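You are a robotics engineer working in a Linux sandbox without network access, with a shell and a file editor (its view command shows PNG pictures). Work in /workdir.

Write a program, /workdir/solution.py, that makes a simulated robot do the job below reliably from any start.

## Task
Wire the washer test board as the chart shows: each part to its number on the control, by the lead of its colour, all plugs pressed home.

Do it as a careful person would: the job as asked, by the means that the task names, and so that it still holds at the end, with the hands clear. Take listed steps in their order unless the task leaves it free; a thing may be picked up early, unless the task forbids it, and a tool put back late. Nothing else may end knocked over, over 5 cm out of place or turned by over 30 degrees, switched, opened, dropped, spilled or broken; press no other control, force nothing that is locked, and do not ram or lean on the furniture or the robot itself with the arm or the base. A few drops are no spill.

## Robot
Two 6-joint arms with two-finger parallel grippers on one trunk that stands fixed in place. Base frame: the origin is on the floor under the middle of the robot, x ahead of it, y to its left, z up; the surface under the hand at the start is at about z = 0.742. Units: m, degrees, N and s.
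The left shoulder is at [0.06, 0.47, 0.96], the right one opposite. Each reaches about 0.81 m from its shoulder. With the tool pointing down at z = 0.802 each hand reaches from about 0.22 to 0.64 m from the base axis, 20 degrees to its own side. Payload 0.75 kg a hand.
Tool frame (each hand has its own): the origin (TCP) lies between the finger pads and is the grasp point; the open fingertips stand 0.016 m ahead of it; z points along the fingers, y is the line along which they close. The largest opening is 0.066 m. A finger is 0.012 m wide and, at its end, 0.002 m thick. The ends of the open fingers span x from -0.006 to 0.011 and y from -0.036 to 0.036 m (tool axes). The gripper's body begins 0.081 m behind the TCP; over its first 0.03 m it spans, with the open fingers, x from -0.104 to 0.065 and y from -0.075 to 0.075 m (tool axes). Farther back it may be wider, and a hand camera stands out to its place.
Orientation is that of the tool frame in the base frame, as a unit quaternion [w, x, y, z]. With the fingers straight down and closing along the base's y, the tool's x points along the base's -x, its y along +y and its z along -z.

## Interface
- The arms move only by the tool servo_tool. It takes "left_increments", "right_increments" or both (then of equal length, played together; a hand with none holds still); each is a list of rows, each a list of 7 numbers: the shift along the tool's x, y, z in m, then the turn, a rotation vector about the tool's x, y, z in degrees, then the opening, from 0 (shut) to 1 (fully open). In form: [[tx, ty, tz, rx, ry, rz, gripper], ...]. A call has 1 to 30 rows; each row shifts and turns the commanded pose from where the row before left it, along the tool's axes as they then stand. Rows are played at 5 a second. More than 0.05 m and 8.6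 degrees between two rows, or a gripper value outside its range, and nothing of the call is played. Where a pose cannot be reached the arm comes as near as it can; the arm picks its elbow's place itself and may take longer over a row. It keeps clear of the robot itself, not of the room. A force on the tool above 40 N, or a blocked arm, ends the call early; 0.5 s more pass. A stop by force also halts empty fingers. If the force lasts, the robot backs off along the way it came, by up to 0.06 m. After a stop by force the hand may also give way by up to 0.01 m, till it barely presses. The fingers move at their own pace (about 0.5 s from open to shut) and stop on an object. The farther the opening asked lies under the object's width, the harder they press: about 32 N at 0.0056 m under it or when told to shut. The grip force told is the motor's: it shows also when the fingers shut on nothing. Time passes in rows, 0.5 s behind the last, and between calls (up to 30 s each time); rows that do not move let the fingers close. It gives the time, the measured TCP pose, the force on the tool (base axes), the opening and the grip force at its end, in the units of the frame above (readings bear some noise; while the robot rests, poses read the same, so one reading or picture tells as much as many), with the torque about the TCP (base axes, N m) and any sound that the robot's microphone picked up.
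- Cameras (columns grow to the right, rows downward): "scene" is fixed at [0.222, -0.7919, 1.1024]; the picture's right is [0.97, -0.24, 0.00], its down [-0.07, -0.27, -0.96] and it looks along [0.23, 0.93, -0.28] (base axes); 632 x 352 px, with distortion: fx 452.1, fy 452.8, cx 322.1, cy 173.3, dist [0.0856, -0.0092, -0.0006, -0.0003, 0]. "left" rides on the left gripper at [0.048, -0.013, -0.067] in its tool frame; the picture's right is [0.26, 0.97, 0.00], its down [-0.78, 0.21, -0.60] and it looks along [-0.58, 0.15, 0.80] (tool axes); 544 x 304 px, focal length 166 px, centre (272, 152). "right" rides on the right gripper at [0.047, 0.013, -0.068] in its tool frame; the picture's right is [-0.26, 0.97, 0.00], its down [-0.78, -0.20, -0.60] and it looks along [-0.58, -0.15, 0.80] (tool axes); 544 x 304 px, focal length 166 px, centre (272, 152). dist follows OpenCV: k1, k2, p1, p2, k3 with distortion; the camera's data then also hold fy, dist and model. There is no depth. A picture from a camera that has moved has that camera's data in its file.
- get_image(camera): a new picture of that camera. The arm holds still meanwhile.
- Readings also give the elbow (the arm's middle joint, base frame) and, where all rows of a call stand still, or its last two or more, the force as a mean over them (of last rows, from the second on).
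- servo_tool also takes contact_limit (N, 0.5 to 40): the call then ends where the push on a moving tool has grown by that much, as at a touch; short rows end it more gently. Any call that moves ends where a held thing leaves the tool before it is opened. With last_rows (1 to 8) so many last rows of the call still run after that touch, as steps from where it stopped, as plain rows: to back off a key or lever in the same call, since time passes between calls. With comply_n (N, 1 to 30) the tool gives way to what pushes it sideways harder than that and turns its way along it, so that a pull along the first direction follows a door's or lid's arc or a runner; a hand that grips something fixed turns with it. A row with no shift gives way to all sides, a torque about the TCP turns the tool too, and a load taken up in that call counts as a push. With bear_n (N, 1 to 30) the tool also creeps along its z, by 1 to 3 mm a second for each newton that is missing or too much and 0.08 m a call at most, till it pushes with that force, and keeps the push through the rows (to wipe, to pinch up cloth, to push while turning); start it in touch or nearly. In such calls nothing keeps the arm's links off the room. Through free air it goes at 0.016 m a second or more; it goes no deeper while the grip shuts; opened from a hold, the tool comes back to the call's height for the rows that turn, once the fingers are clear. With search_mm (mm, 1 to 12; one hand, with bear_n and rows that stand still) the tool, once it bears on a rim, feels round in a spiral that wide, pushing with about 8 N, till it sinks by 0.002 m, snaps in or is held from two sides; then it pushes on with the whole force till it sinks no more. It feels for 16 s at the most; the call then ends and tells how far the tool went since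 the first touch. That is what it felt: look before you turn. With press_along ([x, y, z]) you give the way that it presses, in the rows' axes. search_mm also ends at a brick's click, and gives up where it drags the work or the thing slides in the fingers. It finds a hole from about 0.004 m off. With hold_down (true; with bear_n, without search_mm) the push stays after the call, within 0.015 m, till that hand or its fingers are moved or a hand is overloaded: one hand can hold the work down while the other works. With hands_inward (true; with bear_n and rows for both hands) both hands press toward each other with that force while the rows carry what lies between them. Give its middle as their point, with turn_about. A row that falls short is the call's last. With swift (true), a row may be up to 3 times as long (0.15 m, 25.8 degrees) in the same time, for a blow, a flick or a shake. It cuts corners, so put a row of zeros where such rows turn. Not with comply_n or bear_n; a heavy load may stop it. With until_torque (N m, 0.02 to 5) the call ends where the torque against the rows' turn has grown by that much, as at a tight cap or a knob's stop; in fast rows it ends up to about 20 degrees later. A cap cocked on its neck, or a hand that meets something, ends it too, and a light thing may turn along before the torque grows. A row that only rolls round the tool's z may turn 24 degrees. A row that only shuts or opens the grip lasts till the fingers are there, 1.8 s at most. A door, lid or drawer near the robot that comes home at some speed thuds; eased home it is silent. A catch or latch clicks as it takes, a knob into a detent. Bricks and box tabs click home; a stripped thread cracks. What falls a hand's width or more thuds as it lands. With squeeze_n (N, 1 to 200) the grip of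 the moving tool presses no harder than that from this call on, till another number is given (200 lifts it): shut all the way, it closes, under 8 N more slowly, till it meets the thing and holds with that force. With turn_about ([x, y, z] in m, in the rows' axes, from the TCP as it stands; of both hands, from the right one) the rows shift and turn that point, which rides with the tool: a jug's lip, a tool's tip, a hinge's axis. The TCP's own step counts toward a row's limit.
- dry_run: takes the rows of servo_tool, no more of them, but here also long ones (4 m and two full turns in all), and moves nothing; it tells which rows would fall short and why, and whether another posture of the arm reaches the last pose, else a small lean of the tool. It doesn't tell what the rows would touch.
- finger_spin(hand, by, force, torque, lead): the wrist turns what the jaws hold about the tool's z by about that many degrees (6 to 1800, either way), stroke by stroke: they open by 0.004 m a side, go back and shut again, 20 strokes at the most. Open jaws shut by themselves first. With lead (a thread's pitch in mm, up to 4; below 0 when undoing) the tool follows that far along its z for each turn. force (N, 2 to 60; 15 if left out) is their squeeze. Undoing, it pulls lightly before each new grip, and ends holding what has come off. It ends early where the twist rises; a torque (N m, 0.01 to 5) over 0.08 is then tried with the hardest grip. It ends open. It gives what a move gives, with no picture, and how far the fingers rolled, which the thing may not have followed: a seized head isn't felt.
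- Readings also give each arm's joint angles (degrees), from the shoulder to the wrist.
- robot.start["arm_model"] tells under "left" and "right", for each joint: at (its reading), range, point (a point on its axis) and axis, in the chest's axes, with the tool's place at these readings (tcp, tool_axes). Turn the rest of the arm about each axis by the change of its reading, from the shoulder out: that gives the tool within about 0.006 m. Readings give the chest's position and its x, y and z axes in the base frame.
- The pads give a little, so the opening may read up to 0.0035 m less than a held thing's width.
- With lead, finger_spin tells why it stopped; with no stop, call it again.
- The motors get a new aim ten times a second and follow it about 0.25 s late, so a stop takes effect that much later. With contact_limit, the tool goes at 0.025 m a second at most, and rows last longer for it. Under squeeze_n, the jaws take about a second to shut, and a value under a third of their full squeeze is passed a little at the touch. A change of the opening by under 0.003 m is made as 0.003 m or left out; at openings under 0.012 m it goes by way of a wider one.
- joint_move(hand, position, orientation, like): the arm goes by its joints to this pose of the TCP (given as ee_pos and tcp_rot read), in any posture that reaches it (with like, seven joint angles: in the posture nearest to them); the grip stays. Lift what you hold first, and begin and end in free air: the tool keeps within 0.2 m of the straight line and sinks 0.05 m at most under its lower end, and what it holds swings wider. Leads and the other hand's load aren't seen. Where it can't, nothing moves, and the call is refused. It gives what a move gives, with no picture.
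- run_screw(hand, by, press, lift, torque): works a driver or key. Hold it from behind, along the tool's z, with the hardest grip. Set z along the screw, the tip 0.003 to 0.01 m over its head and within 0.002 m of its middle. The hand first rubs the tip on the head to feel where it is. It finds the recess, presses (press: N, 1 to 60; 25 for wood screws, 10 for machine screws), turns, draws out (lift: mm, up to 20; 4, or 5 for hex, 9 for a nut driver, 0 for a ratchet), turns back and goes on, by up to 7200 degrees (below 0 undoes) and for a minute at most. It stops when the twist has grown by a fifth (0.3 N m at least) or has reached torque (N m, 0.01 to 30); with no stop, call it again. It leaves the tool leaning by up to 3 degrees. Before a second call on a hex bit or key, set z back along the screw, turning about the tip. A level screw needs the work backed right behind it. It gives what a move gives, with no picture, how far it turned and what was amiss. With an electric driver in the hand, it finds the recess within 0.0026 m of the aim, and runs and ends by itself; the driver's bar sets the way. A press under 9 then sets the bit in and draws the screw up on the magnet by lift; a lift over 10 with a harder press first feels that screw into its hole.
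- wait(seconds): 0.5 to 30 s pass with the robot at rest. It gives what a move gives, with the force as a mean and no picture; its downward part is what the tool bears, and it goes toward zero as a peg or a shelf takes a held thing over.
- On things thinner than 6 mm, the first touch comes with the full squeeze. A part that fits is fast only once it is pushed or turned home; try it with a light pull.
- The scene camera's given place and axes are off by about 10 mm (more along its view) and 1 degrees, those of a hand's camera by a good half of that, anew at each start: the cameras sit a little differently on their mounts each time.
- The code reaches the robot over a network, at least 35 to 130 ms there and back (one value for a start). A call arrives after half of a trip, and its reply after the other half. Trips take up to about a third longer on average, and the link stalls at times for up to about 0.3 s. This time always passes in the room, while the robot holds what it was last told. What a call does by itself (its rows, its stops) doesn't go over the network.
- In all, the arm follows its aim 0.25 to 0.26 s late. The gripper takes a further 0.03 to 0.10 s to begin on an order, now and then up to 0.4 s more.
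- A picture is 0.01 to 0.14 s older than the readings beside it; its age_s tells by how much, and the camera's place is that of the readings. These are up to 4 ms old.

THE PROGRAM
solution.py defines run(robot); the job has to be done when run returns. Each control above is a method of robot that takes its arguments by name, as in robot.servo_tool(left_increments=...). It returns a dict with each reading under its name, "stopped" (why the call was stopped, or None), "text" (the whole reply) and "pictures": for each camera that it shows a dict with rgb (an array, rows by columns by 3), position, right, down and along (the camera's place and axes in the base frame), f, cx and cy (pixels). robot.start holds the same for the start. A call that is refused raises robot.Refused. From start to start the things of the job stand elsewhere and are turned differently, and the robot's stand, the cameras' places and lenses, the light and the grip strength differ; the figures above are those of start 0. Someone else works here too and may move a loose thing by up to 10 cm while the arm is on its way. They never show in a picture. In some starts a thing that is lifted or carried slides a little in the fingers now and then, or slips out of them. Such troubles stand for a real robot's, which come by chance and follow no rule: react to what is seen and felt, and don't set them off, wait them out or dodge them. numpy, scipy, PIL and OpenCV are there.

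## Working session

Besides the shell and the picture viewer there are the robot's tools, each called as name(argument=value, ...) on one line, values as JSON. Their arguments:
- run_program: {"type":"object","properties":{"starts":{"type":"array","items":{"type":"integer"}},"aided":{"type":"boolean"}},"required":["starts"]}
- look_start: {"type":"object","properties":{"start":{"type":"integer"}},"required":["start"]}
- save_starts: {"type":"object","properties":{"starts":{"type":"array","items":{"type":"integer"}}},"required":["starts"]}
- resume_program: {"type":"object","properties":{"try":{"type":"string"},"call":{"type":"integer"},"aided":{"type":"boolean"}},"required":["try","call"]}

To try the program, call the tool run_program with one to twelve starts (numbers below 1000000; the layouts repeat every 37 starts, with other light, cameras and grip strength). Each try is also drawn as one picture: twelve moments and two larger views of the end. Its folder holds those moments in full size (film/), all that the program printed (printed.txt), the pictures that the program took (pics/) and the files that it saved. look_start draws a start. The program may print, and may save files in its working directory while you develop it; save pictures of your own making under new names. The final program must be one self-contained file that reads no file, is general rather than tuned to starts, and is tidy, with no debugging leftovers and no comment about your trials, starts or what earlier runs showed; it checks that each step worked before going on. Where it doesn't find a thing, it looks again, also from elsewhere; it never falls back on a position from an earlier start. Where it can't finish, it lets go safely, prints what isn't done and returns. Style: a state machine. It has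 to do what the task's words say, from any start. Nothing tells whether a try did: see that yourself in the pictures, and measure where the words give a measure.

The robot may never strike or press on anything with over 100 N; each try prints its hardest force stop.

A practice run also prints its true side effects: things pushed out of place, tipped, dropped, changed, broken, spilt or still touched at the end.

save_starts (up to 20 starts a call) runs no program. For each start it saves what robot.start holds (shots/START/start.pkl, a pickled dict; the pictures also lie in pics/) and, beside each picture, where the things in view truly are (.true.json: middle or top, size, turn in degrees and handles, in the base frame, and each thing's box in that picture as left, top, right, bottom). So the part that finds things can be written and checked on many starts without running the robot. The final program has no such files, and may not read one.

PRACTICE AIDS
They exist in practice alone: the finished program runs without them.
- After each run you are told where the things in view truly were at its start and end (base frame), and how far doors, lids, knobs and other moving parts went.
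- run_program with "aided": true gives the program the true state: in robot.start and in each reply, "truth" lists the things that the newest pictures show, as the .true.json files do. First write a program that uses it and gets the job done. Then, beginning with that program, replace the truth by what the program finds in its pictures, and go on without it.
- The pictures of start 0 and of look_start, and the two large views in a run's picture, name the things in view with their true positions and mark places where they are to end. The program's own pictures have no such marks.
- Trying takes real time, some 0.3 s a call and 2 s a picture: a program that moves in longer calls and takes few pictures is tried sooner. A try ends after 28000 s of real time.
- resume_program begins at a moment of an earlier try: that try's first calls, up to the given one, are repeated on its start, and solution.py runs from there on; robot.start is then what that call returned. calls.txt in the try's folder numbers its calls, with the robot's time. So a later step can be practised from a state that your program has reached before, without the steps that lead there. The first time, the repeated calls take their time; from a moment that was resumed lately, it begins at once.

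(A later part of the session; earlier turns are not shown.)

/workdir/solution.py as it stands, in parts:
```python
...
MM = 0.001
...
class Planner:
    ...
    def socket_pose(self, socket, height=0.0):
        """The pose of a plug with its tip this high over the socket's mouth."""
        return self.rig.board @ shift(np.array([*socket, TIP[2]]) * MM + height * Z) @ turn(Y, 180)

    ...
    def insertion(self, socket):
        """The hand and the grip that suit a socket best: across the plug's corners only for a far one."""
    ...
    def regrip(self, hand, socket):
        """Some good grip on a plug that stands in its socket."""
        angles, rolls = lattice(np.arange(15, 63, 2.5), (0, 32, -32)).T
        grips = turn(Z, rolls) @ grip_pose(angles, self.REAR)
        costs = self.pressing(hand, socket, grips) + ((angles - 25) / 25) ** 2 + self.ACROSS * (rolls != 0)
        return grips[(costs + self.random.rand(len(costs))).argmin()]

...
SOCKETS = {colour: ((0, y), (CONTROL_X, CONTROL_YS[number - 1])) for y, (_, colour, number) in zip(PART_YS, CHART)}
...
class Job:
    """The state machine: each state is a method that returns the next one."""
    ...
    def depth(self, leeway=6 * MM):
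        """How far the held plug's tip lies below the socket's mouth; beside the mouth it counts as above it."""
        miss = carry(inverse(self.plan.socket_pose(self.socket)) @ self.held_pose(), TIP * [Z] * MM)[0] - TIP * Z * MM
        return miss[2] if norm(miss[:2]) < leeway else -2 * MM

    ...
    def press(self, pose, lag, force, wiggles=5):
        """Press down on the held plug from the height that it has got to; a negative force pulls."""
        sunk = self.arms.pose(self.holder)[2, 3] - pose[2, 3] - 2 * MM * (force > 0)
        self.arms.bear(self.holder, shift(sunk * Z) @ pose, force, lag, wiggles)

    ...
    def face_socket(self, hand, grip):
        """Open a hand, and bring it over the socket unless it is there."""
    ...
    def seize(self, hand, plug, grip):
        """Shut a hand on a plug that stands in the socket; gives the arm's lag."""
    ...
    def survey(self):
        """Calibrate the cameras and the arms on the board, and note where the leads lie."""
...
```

View /workdir/view/c351777.png

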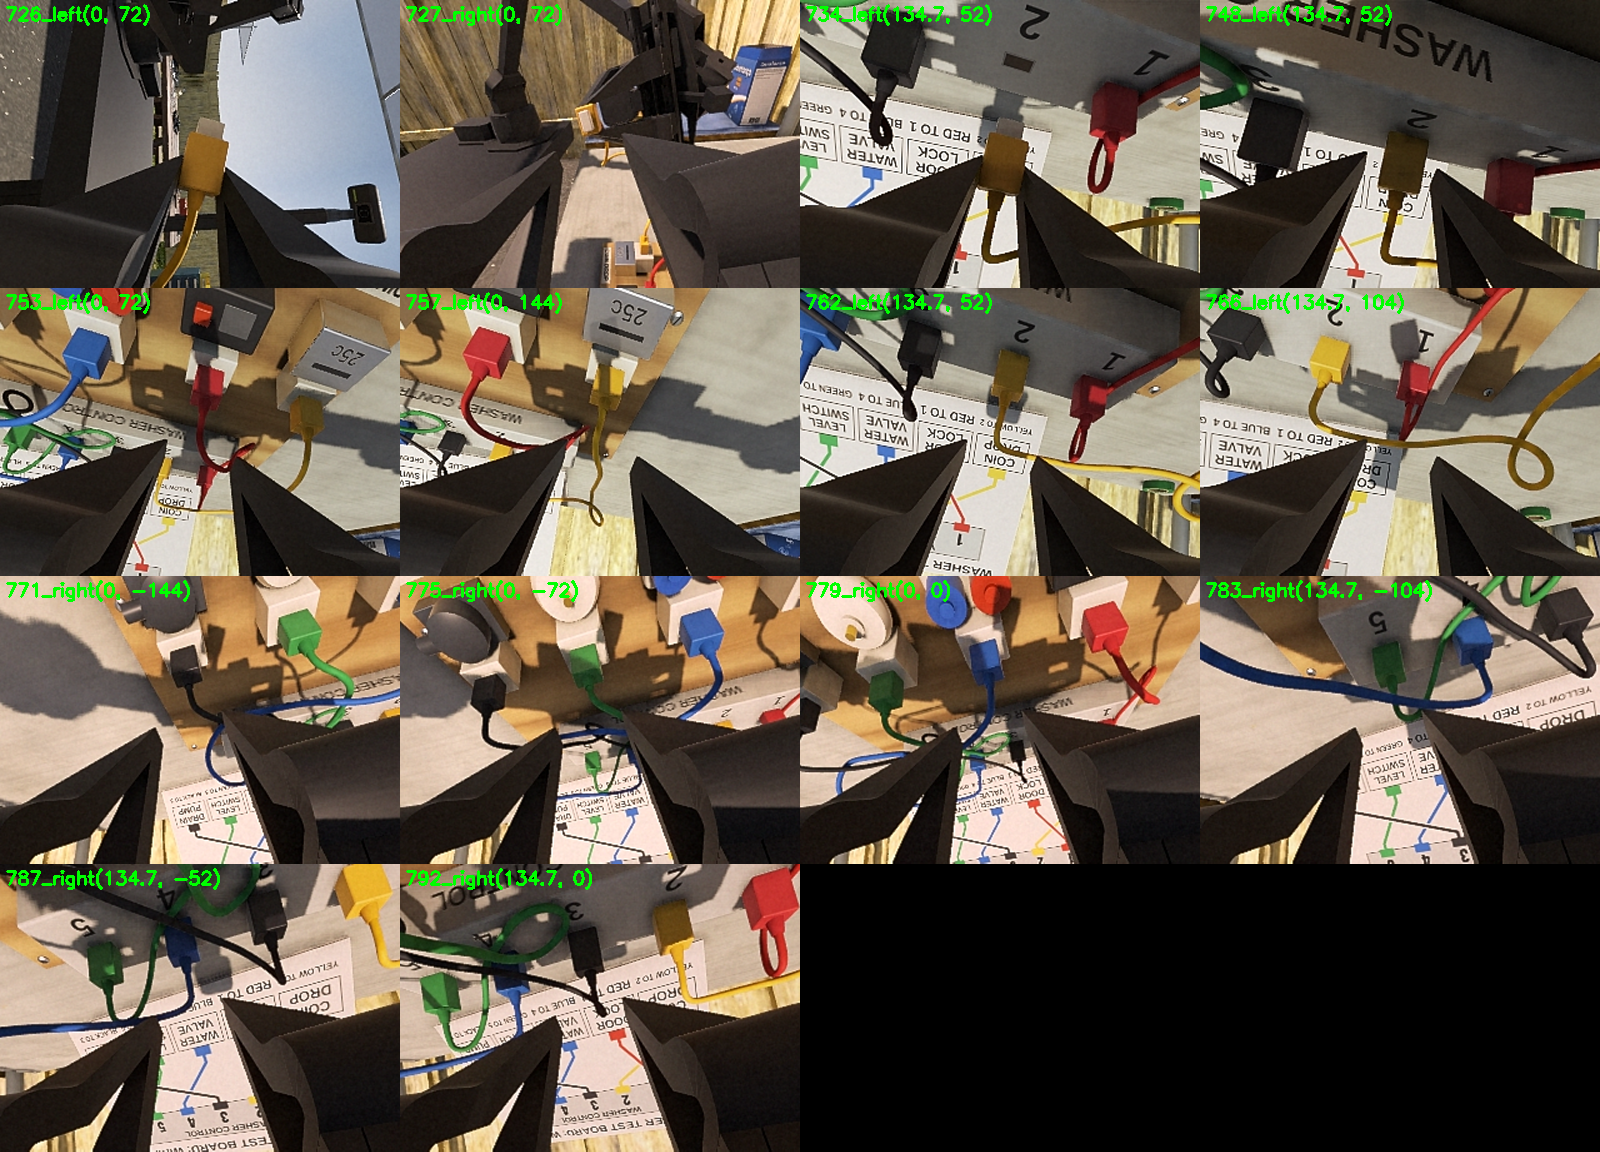

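View /workdir/view/c617245.png

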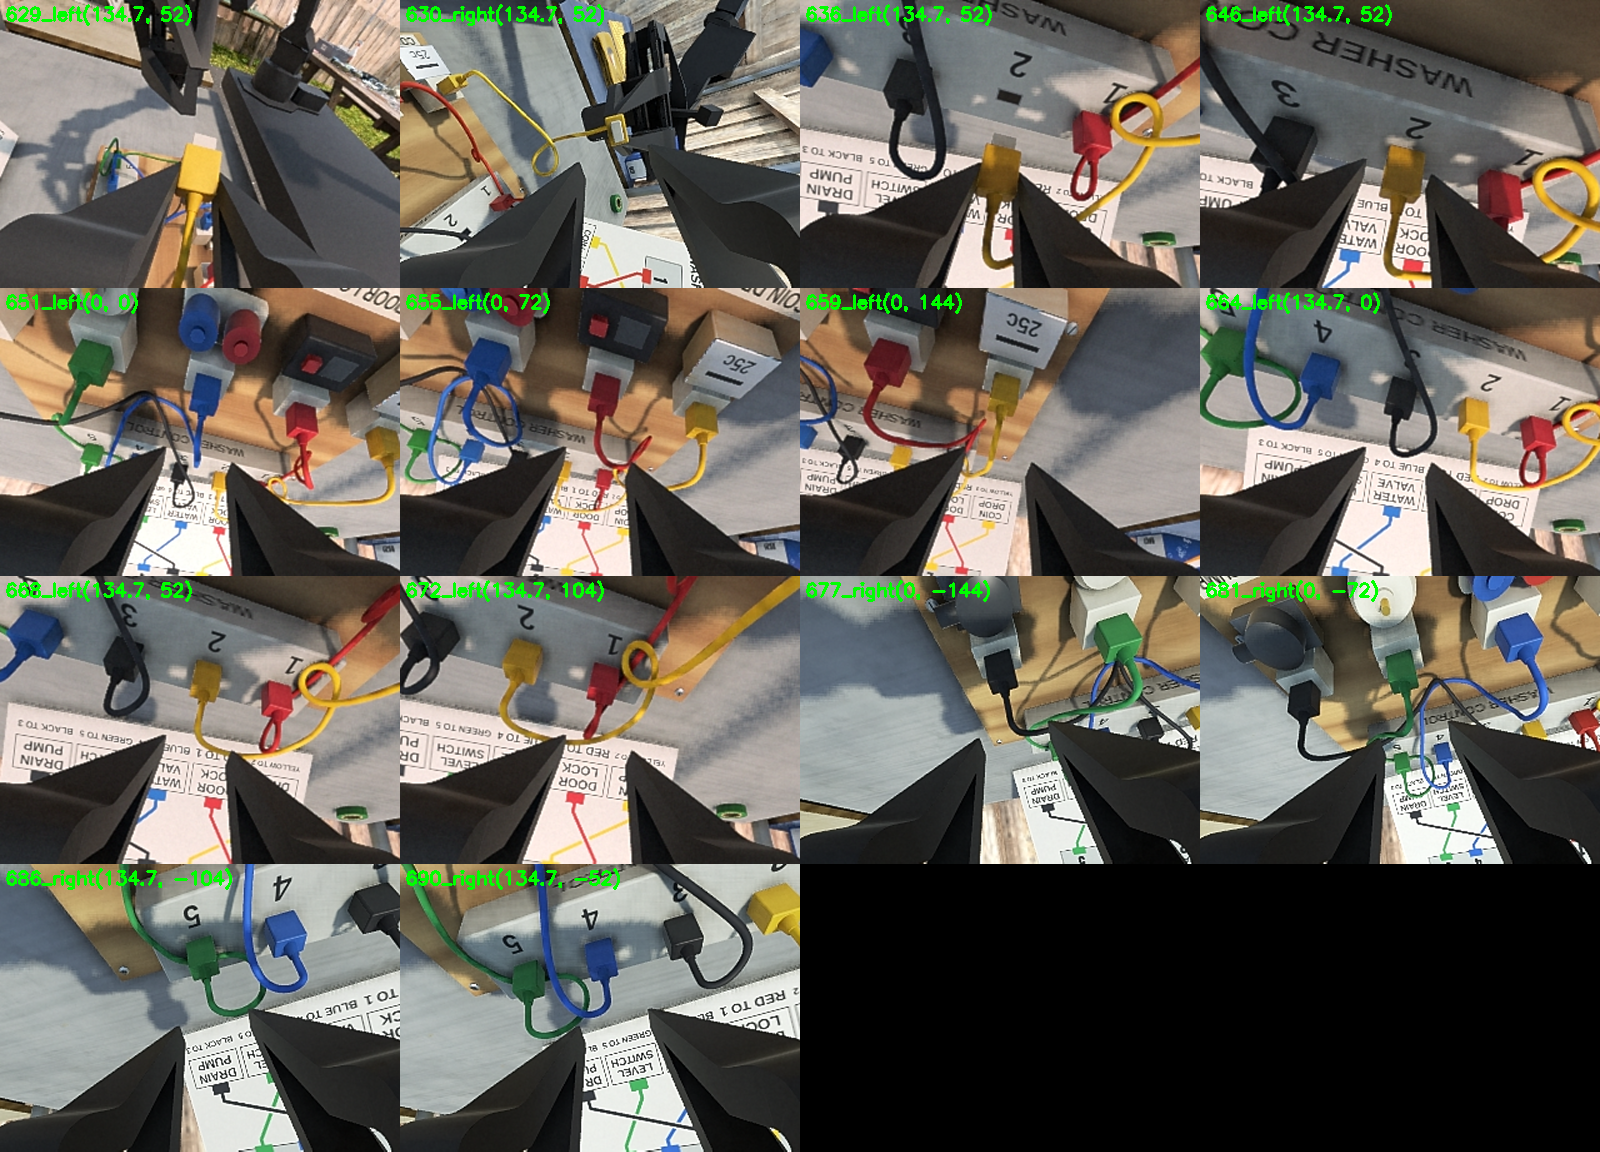

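View /workdir/view/c419360.png

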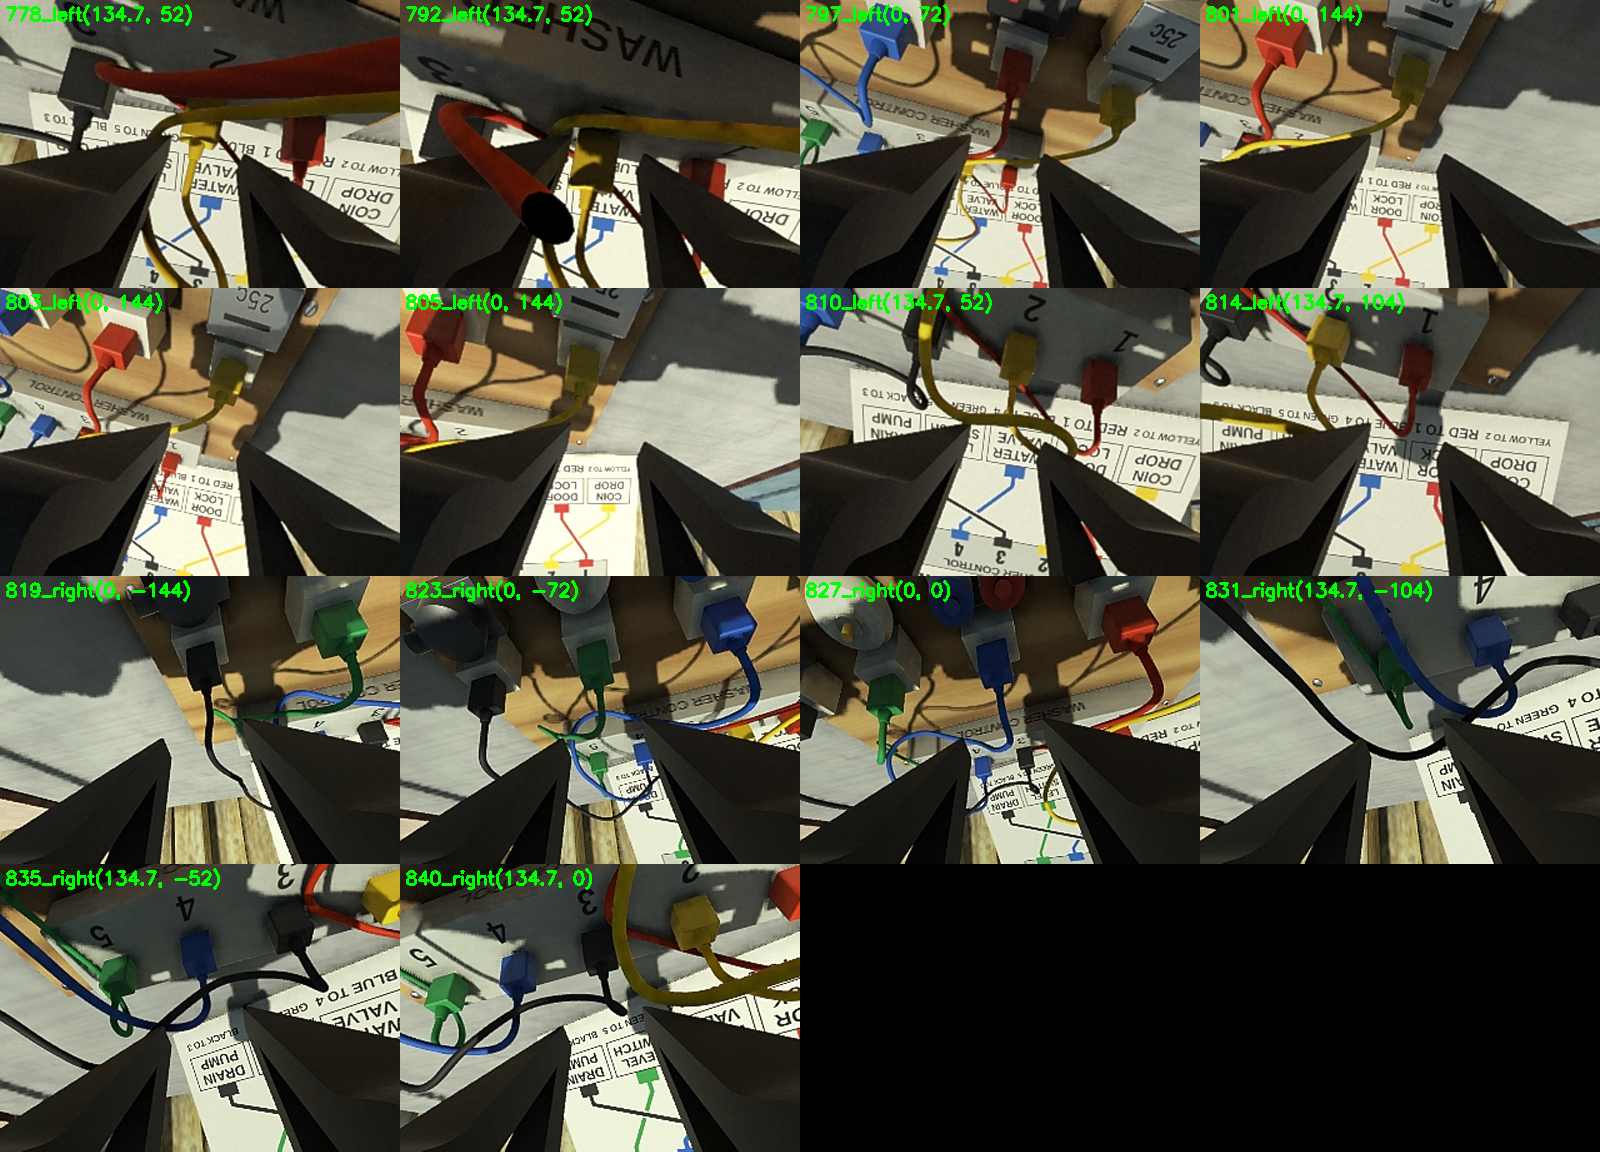

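```bash
cd /workdir && cat runs/098_start419360/printed.txt | tail -30; echo ----; sed -n '785,815p' runs/098_start419360/calls.txt | cut -c1-260; echo ----; echo ----; grep -n -E "def (check|inspect|seat_gap|seated|press)|SEAT|seat_gap" solution.py
```

```text
In check: stopped in row 26 (left hand): the force on the tool passed its limit at 40 N (the readings are from after the stop); the commanded pose is now the measured one
----
----
----
788:def seat_gap(view, board, socket):
972:    def pressing(self, hand, socket, grips):
1359:    def press(self, pose, lag, force, wiggles=5):
1364:    def press_home(self, pose, lag):
1650:    def check(self):
1656:            gap = seat_gap(arms.look(hand), self.rig.board, socket)
1691:    def inspect(self):
1703:                    gaps = (seat_gap(self.look_from(hand, wish @ turn(X, lean), 0.003), self.rig.board, socket)
```

```bash
cd /workdir && cat > /tmp/t7.py <<'EOF'
import cv2,numpy as np
rows=[]
spec=[('419360',[('797_left',365,90),('801_left',278,65),('803_left',290,78),('805_left',255,68)]),
      ('351777',[('753_left',355,102),('757_left',278,80)]),
      ('617245',[('655_left',352,108),('659_left',272,88)])]
ims=[]
for n,L in spec:
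    for p,x,y in L:
        im=cv2.imread(f'runs/098_start{n}/pics/{p}.png')
        if im is None: im=cv2.imread(f'runs/098_start{n}/pics/{p}.jpg')
        c=im[max(y-45,0):max(y-45,0)+90,x-45:x+45].astype(float)
        c=(255*(c/255)**0.6).astype(np.uint8)
        c=cv2.resize(c,(400,400),interpolation=cv2.INTER_CUBIC)
        cv2.putText(c,n+' '+p,(5,20),0,0.6,(0,255,0),2);ims.append(c)
cv2.imwrite('view/coin_close.png',np.vstack([np.hstack(ims[:4]),np.hstack(ims[4:])]))
EOF
python3 /tmp/t7.py
```

```text
(no output)
```

View /workdir/view/coin_close.png

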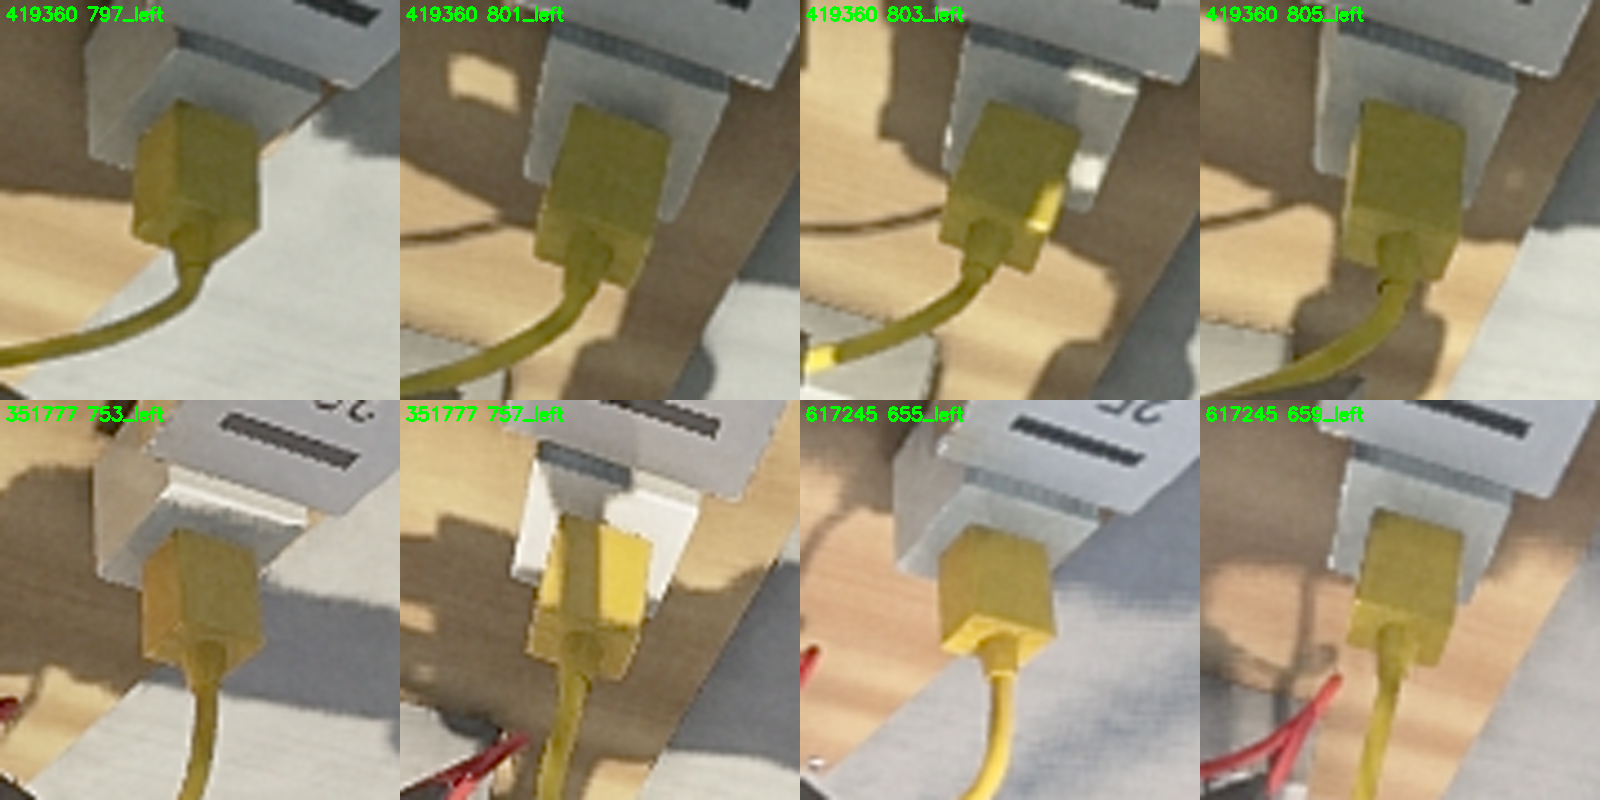

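```bash
cd /workdir && wc -l runs/098_start419360/calls.txt; tail -45 runs/098_start419360/calls.txt | cut -c1-220; grep -n -i -E "stop|snap|pop|heard" runs/098_start419360/calls.txt | cut -c1-220 | tail -30; sed -n 1355,1395p solution.py; sed -n 1605,1763p solution.py; grep -n -E "pop|snap" solution.py
```

```text
783 runs/098_start419360/calls.txt
739 1398.5 s servo_tool
740 1398.5 s get_image
741 1406.1 s servo_tool
742 1407.5 s servo_tool
743 1409.0 s servo_tool
744 1409.0 s get_image
745 1410.1 s servo_tool
746 1410.1 s get_image
747 1411.6 s servo_tool
748 1411.6 s get_image
749 1419.0 s servo_tool
750 1420.8 s servo_tool
751 1422.2 s servo_tool
752 1422.3 s get_image
753 1429.7 s servo_tool
754 1430.7 s servo_tool
755 1432.2 s servo_tool
756 1432.2 s get_image
757 1439.6 s servo_tool
758 1442.3 s servo_tool
759 1444.6 s servo_tool
760 1446.0 s servo_tool
761 1446.1 s get_image
762 1453.4 s servo_tool
763 1454.4 s servo_tool
764 1455.8 s servo_tool
765 1455.9 s get_image
766 1463.1 s servo_tool
767 1464.1 s servo_tool
768 1465.6 s servo_tool
769 1465.7 s get_image
770 1473.0 s servo_tool
771 1474.8 s servo_tool
772 1476.2 s servo_tool
773 1476.3 s get_image
774 1483.5 s servo_tool
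775 1484.5 s servo_tool
776 1485.9 s servo_tool
777 1486.0 s get_image
778 1493.3 s servo_tool
779 1494.4 s servo_tool
780 1495.8 s servo_tool
781 1495.8 s get_image
782 1503.2 s servo_tool
783 1506.0 s servo_tool
        arms.search(hand)
        self.measure_held([hand])
        return shift(place((self.held_pose() - pose @ self.held) @ shift(TIP * Z * MM))) @ pose

    def press(self, pose, lag, force, wiggles=5):
        """Press down on the held plug from the height that it has got to; a negative force pulls."""
        sunk = self.arms.pose(self.holder)[2, 3] - pose[2, 3] - 2 * MM * (force > 0)
        self.arms.bear(self.holder, shift(sunk * Z) @ pose, force, lag, wiggles)

    def press_home(self, pose, lag):
        """While the tip is in the mouth, press harder and straighter till it snaps, and once more; then ease off."""
        hardest = 14
        for force, depth in ((12, 0.8), (16, 1.8), (20, 2.2), (24, 2.5), (28, 2.5), (20, 2.5)):
            if "snap" not in self.arms.sounds and depth * MM < self.depth() < 11 * MM:
                self.press(pose, lag, force)
                lag, hardest = lag + 0.5 * self.arms.side_load(self.holder), max(hardest, force)
        if "snap" not in self.arms.sounds:
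            self.press(pose, lag, -3, 0)
        if "snap" in self.arms.sounds:
            self.press(pose, lag, min(hardest + 4, 28))
            self.press(pose, lag, -3, 0)
            self.arms.sounds.remove("snap")
            self.snapped.add(self.socket)

    def pull_out(self, pose, lag):
        """Draw the held plug out of its socket again; False if it does not come."""
        for force in range(-20, -57, -6):
            self.press(pose, lag, force)
            if self.depth() < 0:
                self.arms.move({self.holder: shift(0.03 * Z) @ pose}, 0.3, lag)
                self.measure_held([self.holder])
                self.arms.sounds.discard("pop")
                self.begun.remove(self.socket)
                return True
        self.press(pose, lag, 3, 0)
        return False

    def face_socket(self, hand, grip):
        """Open a hand, and bring it over the socket unless it is there."""
        pose = self.plan.socket_pose(self.socket) @ grip
        self.rest(OTHER[hand])
        """Bring the plug over its socket, laying a hanging end of the lead down beside the board."""
        arms, hand = self.arms, self.holder
        hover = self.plan.socket_pose(self.socket, 0.03) @ inverse(self.held)
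        route = []
        if self.anchor is None:
            spot = self.free_spot(min(420, SIDE[hand] * self.socket[1] + 320))
            foot = self.on_board(*self.socket, TABLE_Z)
            self.anchor = foot + 0.18 * unit(spot - foot) + 0.03 * X
            arms.move({hand: [self.plan.ease(hand, shift(0.08 * Z) @ arms.pose(hand)),
                              self.plan.ease(hand, put(hover, spot + 0.4 * Z), 0.02, 40)]}, 0.6)
            arms.wait(6)
            route = [put(hover, spot + 0.15 * Z)]
        self.loose[self.colour] = [self.anchor]
        span = place(hover) - self.anchor
        route.append(shift(max(0.06, np.sqrt(max(0, TAUT ** 2 - norm(span[:2]) ** 2)) - span[2]) * Z) @ hover)
        arms.move({hand: [self.plan.ease(hand, pose, 0.015, 25) for pose in route]}, 0.6)
        arms.wait(2)
        arms.move({hand: hover}, 0.4)
        return self.insert

    def insert(self):
        """Line the plug's tip up with the socket's mouth, clear of leads, and press it in."""
        arms, hand = self.arms, self.holder
        for _ in range(4):
            view, = self.measure_held([hand])
            if not self.ready():
                break
            self.rig.learn(view)
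            above, near, hover = (self.plan.socket_pose(self.socket, height) @ inverse(self.held)
                                  for height in (0.028, 0.012, 0.003))
            arms.move({hand: near}, 0.3)
            free_lag = arms.lag(hand)
            arms.move({hand: hover}, 0.3)
            self.begun.add(self.socket)
            self.snapped.discard(self.socket)
            pose, lag = self.touch_down(free_lag)
            self.press_home(self.feel_in(pose, lag), lag)
            if self.socket not in self.snapped:
                self.measure_held([hand])
            if self.socket in self.snapped or self.depth() > 3 * MM:
                return self.check
            arms.move({hand: above}, 0.3, free_lag)
            self.begun.remove(self.socket)
        return self.meet

    def check(self):
        """Let the plug stand and see if it is home; else press anew, and pull it out if a lead is caught under it."""
        arms, hand, socket = self.arms, self.holder or self.inserter, self.socket
        for attempt in range(4):
            grip = self.plan.regrip(hand, socket)
            self.face_socket(hand, grip)
            gap = seat_gap(arms.look(hand), self.rig.board, socket)
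            if gap is None:
                gap = 1.4 * MM if socket in self.snapped else 4.5 * MM
            if gap < (1.2 + 0.6 * attempt if socket in self.snapped else attempt - 2) * MM:
                self.seated.add(socket)
                break
            plug = self.plan.socket_pose(socket, gap - 9 * MM)
            lag = self.seize(hand, plug, grip)
            if not self.holder:
                self.loose[self.colour] = [place(plug)]
                break
            if attempt >= 3 - (socket in self.snapped) and self.passes < 5 and self.pull_out(plug @ grip, lag):
                self.passes += 1
                self.anchor = place(plug) - 0.1 * Z if self.root() is None else self.root()
                return self.carry
            self.press_home(plug @ grip, lag)
        else:
            self.let_go(hand)
            return self.choose
        self.begun.remove(socket)
        self.let_go(hand)
        return self.choose

    def unplug(self):
        """Where a lead's loose end cannot be got at, take the lead up again by its seated plug."""
        self.socket, = self.seated.intersection(SOCKETS[self.colour])
        hand = self.inserter = self.plan.insertion(self.socket)[0]
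        plug, grip = self.plan.socket_pose(self.socket, -9 * MM), self.plan.regrip(hand, self.socket)
        self.seated.remove(self.socket)
        self.begun.add(self.socket)
        self.anchor = None
        self.face_socket(hand, grip)
        lag = self.seize(hand, plug, grip)
        return self.meet if self.holder and self.pull_out(plug @ grip, lag) else self.check

    def inspect(self):
        """Look at each seated plug; one that is gone or has come up is taken in hand again."""
        self.arms.sounds.discard("pop")
        self.disturbed, self.inspections = False, self.inspections + 1
        for hand in HANDS:
            self.rest(OTHER[hand])
            self.arms.opening[hand] = OPEN
            for socket in sorted(self.seated):
                inserter, grip = self.plan.insertion(socket)
                if inserter == hand and self.tries[socket] < MOST_TRIES:
                    wish = self.low[hand] = backed(self.plan.socket_pose(socket, 0.02) @ grip, 0.035)
                    self.go({hand: self.plan.ease(hand, shift(0.11 * Z) @ wish, 0.01, 8)})
                    gaps = (seat_gap(self.look_from(hand, wish @ turn(X, lean), 0.003), self.rig.board, socket)
                            for lean in (0, 12, -12))
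                    if not any(gap is not None and gap < (1 + 0.2 * self.tries[socket]) * MM for gap in gaps):
                        self.seated.remove(socket)
                        self.begun.add(socket)
                    self.withdraw(hand, EXITS)
        return self.choose

    def recover(self):
        """After a mishap: clear the empty hands away, then go on with the held plug or look for it again."""
        self.mishaps, self.disturbed = self.mishaps + 1, True
        stop = self.arms.reply["stopped"] or ""
        if self.holder and (self.socket in self.begun or self.mishaps > 4 or not self.arms.grips(self.holder)):
            fallen = place(self.arms.pose(self.holder)) * [1, 1, 0] + self.on_board(0, 0, TABLE_Z) * Z
            self.holder, self.loose[self.colour] = None, [fallen]
        for hand in HANDS:
            if hand != self.holder and apart(self.arms.pose(hand), self.rest_pose(hand))[0] > 0.05:
                if hand in stop and hand in self.low and self.aloft(hand):
                    self.withdraw(hand, self.plan.random.permutation(EXITS[1:]))
                self.let_go(hand, 0.08)
                self.rest(hand)
        if self.holder:
            return self.draw_out if self.mishaps < 3 else self.put_down
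        return self.choose if self.colour else self.survey

    def put_down(self):
        """Lay the held plug beside the board, or on its bare middle if the lead is too short, to begin anew."""
        hand, spot, root = self.holder, self.free_spot(245), self.root()
        if root is not None and norm(spot - root) > 0.27:
            spot = self.on_board(55, -100 * SIDE[hand], BOARD_Z)
        self.rest(OTHER[hand])
        wish = tool_pose(spot + 0.05 * Z, heading(spot - SHOULDER[hand]), 20)
        self.go({hand: self.plan.ease(hand, wish, 0.01, 30)}, 0.6)
        self.let_go(hand)
        self.loose[self.colour] = [spot]
        return self.choose

    def finish(self):
        """End with both hands empty and clear of the work."""
        if self.holder:
            self.put_down()
        self.rest(*HANDS)

    def report(self):
        for part, colour, number in CHART:
            for socket, name in zip(SOCKETS[colour], (f"the {part}", f"control {number}")):
                if socket not in self.seated:
                    print(f"Not done: the {colour} lead is not plugged into {name}.")


def run(robot):
    job = Job(robot)
    state, mishaps = job.survey, 0
    while state:
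        try:
            state = state()
        except (Mishap, robot.Refused) as mishap:
            print(f"In {state.__name__}: {mishap}")
            mishaps += 1
            state = job.recover if mishaps < 20 else job.finish if mishaps < 24 else None
    job.report()
584:            self.sounds.update(sound for sound in ("snap", "pop") if line.startswith("heard") and sound in line)
1114:        self.rig, self.seated, self.begun, self.snapped = Rig(), set(), set(), set()
1300:        return self.on_board(*sockets.pop(), 30) if sockets else None
1365:        """While the tip is in the mouth, press harder and straighter till it snaps, and once more; then ease off."""
1368:            if "snap" not in self.arms.sounds and depth * MM < self.depth() < 11 * MM:
1371:        if "snap" not in self.arms.sounds:
1373:        if "snap" in self.arms.sounds:
1376:            self.arms.sounds.remove("snap")
1377:            self.snapped.add(self.socket)
1386:                self.arms.sounds.discard("pop")
1440:        if "pop" in self.arms.sounds:
1534:        self.misses.pop()
1570:        hand, grip = self.turns.pop(0)
1639:            self.snapped.discard(self.socket)
1642:            if self.socket not in self.snapped:
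1644:            if self.socket in self.snapped or self.depth() > 3 * MM:
1658:                gap = 1.4 * MM if socket in self.snapped else 4.5 * MM
1659:            if gap < (1.2 + 0.6 * attempt if socket in self.snapped else attempt - 2) * MM:
1667:            if attempt >= 3 - (socket in self.snapped) and self.passes < 5 and self.pull_out(plug @ grip, lag):
1693:        self.arms.sounds.discard("pop")
```

```bash
cd /workdir && ls -t dev | head -30; ls -t runs | head -20; cat dev/nolog.py; sed -n 1105,1135p solution.py; sed -n 1390,1470p solution.py; sed -n 570,600p solution.py; cat shots/$(ls shots | head -1)/pics/*scene*.true.json | head -c 1200
```

```text
solution_098.py
src_098
offsets.py
m_deck2.py
solution_089_final.py
verify.py
src_089
src_088
meet_test.py
carrylook.py
land.py
where.py
probe_lift.py
drops.py
hang.py
along.py
sheet.py
src_080
src_079
first.py
src_076
debug.py
m_deck.py
zoom.py
nolog.py
src_066
src_065
t_held5.py
src_064
t_hue.py
098_start419360
098_start730481
098_start207651
098_start133904
098_start90577
098_start351777
098_start48213
098_start961539
098_start288042
098_start845126
098_start502918
098_start617245
097_start3054
093_start3054
092_start3054
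091_start3067
091_start3054
090_start3069
090_start3067
090_start3064
"""rebuild rig and views from the pics folder of a run without a log (open hands only)"""
exec(open('/workdir/dev/load.py').read())
def nolog(run):
    L,N=pickle.load(open('/workdir/runs/066_start259/log.pkl','rb'))
    told={}
    for i,c,p,last,tr in log_pics(L):
        if c not in told and i>0:
            a=Arms.__new__(Arms);a.reply=last;told[c]=inverse(forward(c,a.joints(c)))@picture_pose(p)
    F=[f for f in sorted(glob.glob(f'/workdir/runs/{run}/pics/*.png'),key=lambda f:int(f.split('/')[-1].split('_')[0])) if 'scene' not in f and '/000_' not in f]
    rig=Rig()
    def view(f):
        if isinstance(f,int): f=[g for g in F if int(g.split('/')[-1].split('_')[0])==f][0]
        h=f.split('_')[-1][:-4];p=json.load(open(f[:-3]+'json'));p['rgb']=cv2.imread(f)[...,::-1]
        v=View(p,h,solve(h,picture_pose(p)@inverse(told[h])),FULL_GAP);v.index=f.split('/')[-1][:-4]
        if h in rig.mount: v.pose=rig.tool(h,v.joints)@rig.mount[h];v.mask_fingers(rig.mount[h])
        return v
    for h in HANDS:
        G=[f for f in F if h in f][:12]
        rig.mount[h],s=fit_mount([view(f) for f in G[:3]],told[h]);v=view(G[3]);rig.learn(v,find_board(v))
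        for f in G[4:]: rig.learn(view(f),doubt=4)
    job=Job.__new__(Job);job.rig=rig;job.arms=Arms.__new__(Arms);job.arms.rig=rig;job.seated=set();job.plan=Planner(job.arms,job.seated);job.misses=[]
    return job,view,F
def note(*a): print(*[x.round().astype(int) if isinstance(x,np.ndarray) else x for x in a])
VIEW_ANGLES = ((-70, 0, 17), (-70, 20, 0), (-70, 0, -17), (-50, 15, 20), (-70, -5, 0), (-90, 15, -20))
# Ways for a hand to leave the work: a roll, then a step ahead and to the left with the fingers raised.
EXITS = ((0, 0, 0, 0), (-55, 0, 0, 0), (55, 0, 0, 0), (-115, 0, -0.02, 0), (115, 0, 0.02, 0), (0, 0.04, 0, 30))


class Job:
    """The state machine: each state is a method that returns the next one."""

    def __init__(self, robot):
        self.rig, self.seated, self.begun, self.snapped = Rig(), set(), set(), set()
        self.arms = Arms(robot, self.rig)
        self.plan = Planner(self.arms, self.seated)
        self.loose = {colour: [] for colour in SOCKETS}
        self.tries = {socket: 0 for pair in SOCKETS.values() for socket in pair}
        self.views, self.turns, self.misses, self.low = [], [], [], {}
        self.bearings, self.angles = itertools.cycle((0, 180, 90, -90)), itertools.cycle(VIEW_ANGLES)
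        self.passes = self.mishaps = self.inspections = 0
        self.disturbed, self.raked = False, np.zeros(3)
        self.colour = self.socket = self.inserter = None
        self.plug = self.anchor = self.holder = self.held = None

    # Moving about

    def on_board(self, x, y, z):
        return carry(self.rig.board, np.array([[x, y, z]]) * MM)[0]

    def rest_pose(self, hand):
        return tool_pose([0.3, 0.38 * SIDE[hand], 1.02])

    def aloft(self, hand):
        return self.rig.board is None or self.arms.pose(hand)[2, 3] > self.rig.board[2, 3] + 0.05
        return False

    def face_socket(self, hand, grip):
        """Open a hand, and bring it over the socket unless it is there."""
        pose = self.plan.socket_pose(self.socket) @ grip
        self.rest(OTHER[hand])
        self.holder = None
        self.arms.grip(hand, OPEN)
        if apart(self.arms.pose(hand), pose)[0] > 0.03:
            self.go({hand: backed(pose, 0.05)})
            self.arms.move({hand: backed(pose, 0.015)}, 0.4)

    def seize(self, hand, plug, grip):
        """Shut a hand on a plug that stands in the socket; gives the arm's lag."""
        for distance in (0.012, 0):
            self.arms.move({hand: backed(plug @ grip, distance)}, 0.4)
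        if not self.arms.settle(hand, plug @ grip, Z):
            raise Mishap("the fingers do not get round the plug")
        lag = self.arms.lag(hand)
        self.shut_on(hand, plug, ("wide", "across"))
        return lag

    # States

    def survey(self):
        """Calibrate the cameras and the arms on the board, and note where the leads lie."""
        arms, rig, views = self.arms, self.rig, []
        rig.forget()
        arms.opening = {hand: FULL_GAP for hand in HANDS}
        arms.move({hand: self.rest_pose(hand) for hand in HANDS})
        for hand, side in SIDE.items():
            self.first_sight(hand)
            for x, y, z, yaw, tilt, roll in ((30, 100, 160, 30, -5, 0), (0, 60, 130, -15, 25, 0),
                                             (70, 80, 170, -70, 0, 0), (-20, 120, 250, -80, 70, 100),
                                             (60, 200, 250, -110, 60, 140), (130, 230, 150, -80, 5, 0),
                                             (30, 260, 140, -95, 0, 0), (-50, 230, 150, -60, 0, 0)):
                wish = tool_pose(np.array([x, y * side, z]) * MM, yaw * side, tilt) @ turn(Z, -roll * side)
                views.append(self.look_from(hand, rig.board @ wish))
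                rig.learn(views[-1], doubt=4)
            self.rest(hand)
            if len(rig.sightings[hand]) < 8 - min(self.mishaps, 3):
                raise Mishap("the views of the board do not agree")
        for view in views:
            view.pose = rig.tool(view.hand, view.joints) @ rig.mount[view.hand]
        for colour in SOCKETS:
            self.loose[colour] = [place(plug) for plug in self.loose_plugs(views, colour)[0]]
        return self.choose

    def choose(self):
        """Take up the next empty socket, of each lead the outer one first."""
        if "pop" in self.arms.sounds:
            return self.inspect
        for most in (FIRST_TRIES, MOST_TRIES):
            for colour in ORDER:
                for socket in sorted(SOCKETS[colour], key=self.rank):
                    if socket not in self.seated and self.tries[socket] < most:
                        self.tries[socket] += 1
                        self.colour, self.socket, self.inserter = colour, socket, self.plan.insertion(socket)[0]
                        self.passes, self.mishaps, self.disturbed = 0, 0, True
                        stuck = self.tries[socket] in FRESH_STARTS and self.root() is not None
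                        return self.check if socket in self.begun else self.unplug if stuck else self.find
        return self.inspect if self.disturbed and self.inspections < 5 else self.finish

    def find(self):
        """Look for the lead's loose plugs, first where they were last seen, and choose one."""
        spots = [self.on_board(x, y, TABLE_Z) for x, y in lattice((-30, 140), (-290, -90, 90, 290))]
        last = np.mean(self.loose[self.colour] or spots[:1], 0)
        hunches, finds = [(0.4 - 0.2 * norm(spot - last), spot) for spot in (last, *spots)], []
        while hunches and len(finds) < 20:
            spot = max(hunches, key=lambda hunch: hunch[0])[1]
            views = self.scan(spot)
            plugs, sureness = self.loose_plugs(views, self.colour)
            again = any(norm(place(plug - other)) < 6 * MM for plug in plugs[:1] for find in finds for other in find[2])
            sureness += 0.06 * again
            if all(sureness >= find[0] for find in finds):
                self.views = views
            finds.append((sureness, spot, plugs))
            if sureness > SURE and (again or min(norm(place(plug) - spot) for plug in plugs) < 0.08):
                break
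            if sureness > FAINT:
                hunches.append((sureness, place(plugs[0])))

    def grips(self, hand):
        return self.opening[hand] == 0 and self.gap(hand) > 8 * MM

    def lag(self, hand):
        """How far the load keeps the joints from their aim."""
        return self.aim[hand] - self.slack[hand] - self.joints(hand)

    def side_load(self, hand):
        """How far the level part of the force on the tool winds up the joints."""
        return self.force(hand)[:2] @ jacobian(hand, self.joints(hand))[:2] / DEG / STIFFNESS

    def listen(self, reply):
        for line in reply["text"].splitlines():
            self.sounds.update(sound for sound in ("snap", "pop") if line.startswith("heard") and sound in line)
        return reply

    def look(self, hand):
        picture = self.listen(self.robot.get_image(camera=hand))["pictures"][hand]
        view = View(picture, hand, self.joints(hand), self.gap(hand))
        if hand in self.rig.mount:
            view.pose = self.pose(hand) @ self.rig.mount[hand]
            if not self.grips(hand):
                view.mask_fingers(self.rig.mount[hand])
        return view

    def play(self, paths, **options):
        """One row for each entry of the hands' equally long joint paths; False if the call was stopped."""
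        for first in range(0, len(next(iter(paths.values()))), 30):
            for hand, path in paths.items():
                part = np.array([self.aim[hand], *path[first:first + 30]])
{"time_s": 0.0, "things": [{"name": "yellow lead", "centre": [0.561, 0.438, 0.744], "corners": [[0.52, 0.362, 0.748], [0.567, 0.352, 0.748], [0.593, 0.496, 0.744], [0.555, 0.505, 0.744]], "top_z": 0.748, "box": [324, 154, 345, 166]}, {"name": "yellow plug", "centre": [0.516, 0.343, 0.748], "size": [0.018, 0.012, 0.041], "yaw": 168.0, "tilt": 90, "foot_top_z": [0.742, 0.754], "box": [324, 166, 331, 173]}, {"name": "yellow plug", "centre": [0.563, 0.333, 0.748], "size": [0.018, 0.012, 0.041], "yaw": 168.0, "tilt": 90, "foot_top_z": [0.742, 0.754]}, {"name": "red lead", "centre": [0.433, -0.283, 0.744], "corners": [[0.368, -0.226, 0.748], [0.455, -0.348, 0.744], [0.481, -0.33, 0.744], [0.409, -0.2, 0.748]], "top_z": 0.748, "box": [326, 275, 433, 337]}, {"name": "red plug", "centre": [0.358, -0.209, 0.748], "size": [0.018, 0.012, 0.041], "yaw": 32.0, "tilt": 90, "foot_top_z": [0.742, 0.754], "box": [304, 275, 329, 291]}, {"name": "red plug", "centre": [0.398, -0.184, 0.748], "size": [0.018, 0.012, 0.041], "yaw": 32.0, "tilt": 90, "foot_top_z": [0.742, 0.754], "box": [327, 263, 350, 279]}, {"name": "blue lead", "centre": [0.28, 0.435, 0.744], "corners": [[0.249, 0.495, 0.744], [0.275, 0
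```

```bash
cd /workdir && cmp solution.py dev/solution_098.py && cp dev/solution_098.py dev/probe_latch.py && cat >> dev/probe_latch.py <<'EOF'


def run(robot):
    job = Job(robot)
    arms = job.arms

    def truth(label):
        reply = robot.get_image(camera="scene")
        things = reply["truth"]["things"] if isinstance(reply["truth"], dict) and "things" in reply["truth"] else reply["truth"]
        try:
            print(label, [(t["name"], t["centre"], t.get("tilt")) for t in things if "plug" in t["name"]], arms.sounds)
        except Exception:
            print(label, str(things)[:3000], arms.sounds)

    truth("at the end of the try")
    job.seated.update(socket for pair in SOCKETS.values() for socket in pair)
    job.survey()
    truth("after survey")
    job.colour, job.socket = "yellow", SOCKETS["yellow"][0]
    hand = job.inserter = job.plan.insertion(job.socket)[0]
    print("socket", job.socket, hand)
    plug, grip = job.plan.socket_pose(job.socket, -9 * MM), job.plan.regrip(hand, job.socket)
    job.seated.remove(job.socket)
    job.begun.add(job.socket)
    job.face_socket(hand, grip)
    lag = job.seize(hand, plug, grip)
    truth(f"seized by {job.holder}")
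    for force in (-4, -8, -14, -20, -26, -32, -38, -44, -50):
        job.press(plug @ grip, lag, force, 0)
        print("pull", force, "read force", np.round(arms.force(hand), 1), "depth mm", round(job.depth() / MM, 1), arms.sounds)
        truth("   ")
        if job.depth() < 0 or "pop" in arms.sounds:
            break
EOF
cp dev/probe_latch.py solution.py
```

```text
(no output)
```

resume_program(try="098_start419360", call=783, aided=true)

```text
start 419360: the program ran to its end; ended at 1614 s after 67 calls; force stops 1, the hardest at 40 N; side effects: yellow lead b is still touched; picture: runs/099_start419360/film.png
truly, at the start (base frame, m): yellow lead middle [0.476, 0.286, 0.736]; yellow plug middle [0.447, 0.184, 0.739], turned 177.0 degrees; yellow plug middle [0.495, 0.182, 0.739], turned 177.0 degrees; red lead middle [0.269, -0.414, 0.736]; red plug middle [0.246, -0.311, 0.739], turned 0.0 degrees; red plug middle [0.294, -0.311, 0.739], turned 0.0 degrees; blue lead middle [0.264, 0.291, 0.736]; blue plug middle [0.234, 0.189, 0.739], turned 177.0 degrees; blue plug middle [0.282, 0.186, 0.739], turned 177.0 degrees; green lead middle [0.416, -0.461, 0.736]; green plug middle [0.405, -0.356, 0.739], turned -7.0 degrees; green plug middle [0.452, -0.361, 0.739], turned -7.0 degrees; black lead middle [0.363, 0.28, 0.736]; black plug middle [0.355, 0.174, 0.739], turned -171.0 degrees; black plug middle [0.403, 0.181, 0.739], turned -171.0 degrees; wiring chart middle [0.667, 0.025, 0.866], turned -79.0 degrees
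truly, at the end (base frame, m): yellow lead middle [0.418, -0.012, 0.846]; yellow plug middle [0.473, -0.021, 0.791], turned -91.0 degrees; yellow plug middle [0.346, 0.068, 0.809], turned 88.0 degrees; red lead middle [0.44, -0.015, 0.811]; red plug middle [0.475, 0.031, 0.791], turned -92.0 degrees; red plug middle [0.34, 0.003, 0.791], turned -93.0 degrees; blue lead middle [0.403, -0.13, 0.819]; blue plug middle [0.338, -0.069, 0.791], turned 88.0 degrees; blue plug middle [0.47, -0.125, 0.791], turned -92.0 degrees; green lead middle [0.419, -0.186, 0.797]; green plug middle [0.468, -0.177, 0.791], turned -92.0 degrees; green plug middle [0.336, -0.141, 0.791], turned 89.0 degrees; black lead middle [0.432, -0.161, 0.835]; black plug middle [0.333, -0.213, 0.791], turned -91.0 degrees; black plug middle [0.472, -0.073, 0.791], turned -92.0 degrees; wiring chart middle [0.667, 0.025, 0.866], turned -79.0 degrees
], 0), ('black plug', [0.472, -0.073, 0.791], 2)] set()
pull -4 read force [-1.   3.4 -1.2] depth mm 9.5 set()
    [('yellow plug', [0.473, -0.021, 0.791], 0), ('yellow plug', [0.343, 0.075, 0.792], 3), ('red plug', [0.475, 0.031, 0.791], 1), ('red plug', [0.34, 0.003, 0.791], 1), ('blue plug', [0.338, -0.069, 0.791], 0), ('blue plug', [0.47, -0.125, 0.791], 1), ('green plug', [0.468, -0.177, 0.791], 1), ('green plug', [0.336, -0.141, 0.791], 1), ('black plug', [0.333, -0.213, 0.791], 0), ('black plug', [0.472, -0.073, 0.791], 2)] set()
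pull -8 read force [-1.5  4.1 -8.3] depth mm 9.3 set()
    [('yellow plug', [0.473, -0.021, 0.791], 0), ('yellow plug', [0.343, 0.075, 0.792], 3), ('red plug', [0.475, 0.031, 0.791], 1), ('red plug', [0.34, 0.003, 0.791], 1), ('blue plug', [0.338, -0.069, 0.791], 0), ('blue plug', [0.47, -0.125, 0.791], 1), ('green plug', [0.468, -0.177, 0.791], 1), ('green plug', [0.336, -0.141, 0.791], 1), ('black plug', [0.333, -0.213, 0.791], 0), ('black plug', [0.472, -0.073, 0.791], 2)] set()
pull -14 read force [-2.9  5.2 -6.7] depth mm 8.2 set()
    [('yellow plug', [0.473, -0.021, 0.791], 0), ('yellow plug', [0.343, 0.075, 0.793], 3), ('red plug', [0.475, 0.031, 0.791], 1), ('red plug', [0.34, 0.003, 0.791], 1), ('blue plug', [0.338, -0.069, 0.791], 0), ('blue plug', [0.47, -0.125, 0.791], 1), ('green plug', [0.468, -0.177, 0.791], 1), ('green plug', [0.336, -0.141, 0.791], 1), ('black plug', [0.333, -0.213, 0.791], 0), ('black plug', [0.472, -0.073, 0.791], 2)] set()
pull -20 read force [ -2.7   1.4 -10.8] depth mm 7.7 set()
    [('yellow plug', [0.473, -0.021, 0.791], 0), ('yellow plug', [0.343, 0.075, 0.794], 2), ('red plug', [0.475, 0.031, 0.791], 1), ('red plug', [0.34, 0.003, 0.791], 1), ('blue plug', [0.338, -0.069, 0.791], 0), ('blue plug', [0.47, -0.125, 0.791], 1), ('green plug', [0.468, -0.177, 0.791], 1), ('green plug', [0.336, -0.141, 0.791], 1), ('black plug', [0.333, -0.213, 0.791], 0), ('black plug', [0.472, -0.073, 0.791], 2)] set()
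pull -26 read force [-3.8 -1.  -6.4] depth mm 2.8 {'pop'}
    [('yellow plug', [0.473, -0.021, 0.791], 0), ('yellow plug', [0.345, 0.07, 0.804], 2), ('red plug', [0.475, 0.031, 0.791], 1), ('red plug', [0.34, 0.003, 0.791], 1), ('blue plug', [0.338, -0.069, 0.791], 0), ('blue plug', [0.47, -0.125, 0.791], 1), ('green plug', [0.468, -0.177, 0.791], 1), ('green plug', [0.336, -0.141, 0.791], 1), ('black plug', [0.333, -0.213, 0.791], 0), ('black plug', [0.472, -0.073, 0.791], 2)] {'pop'}
```

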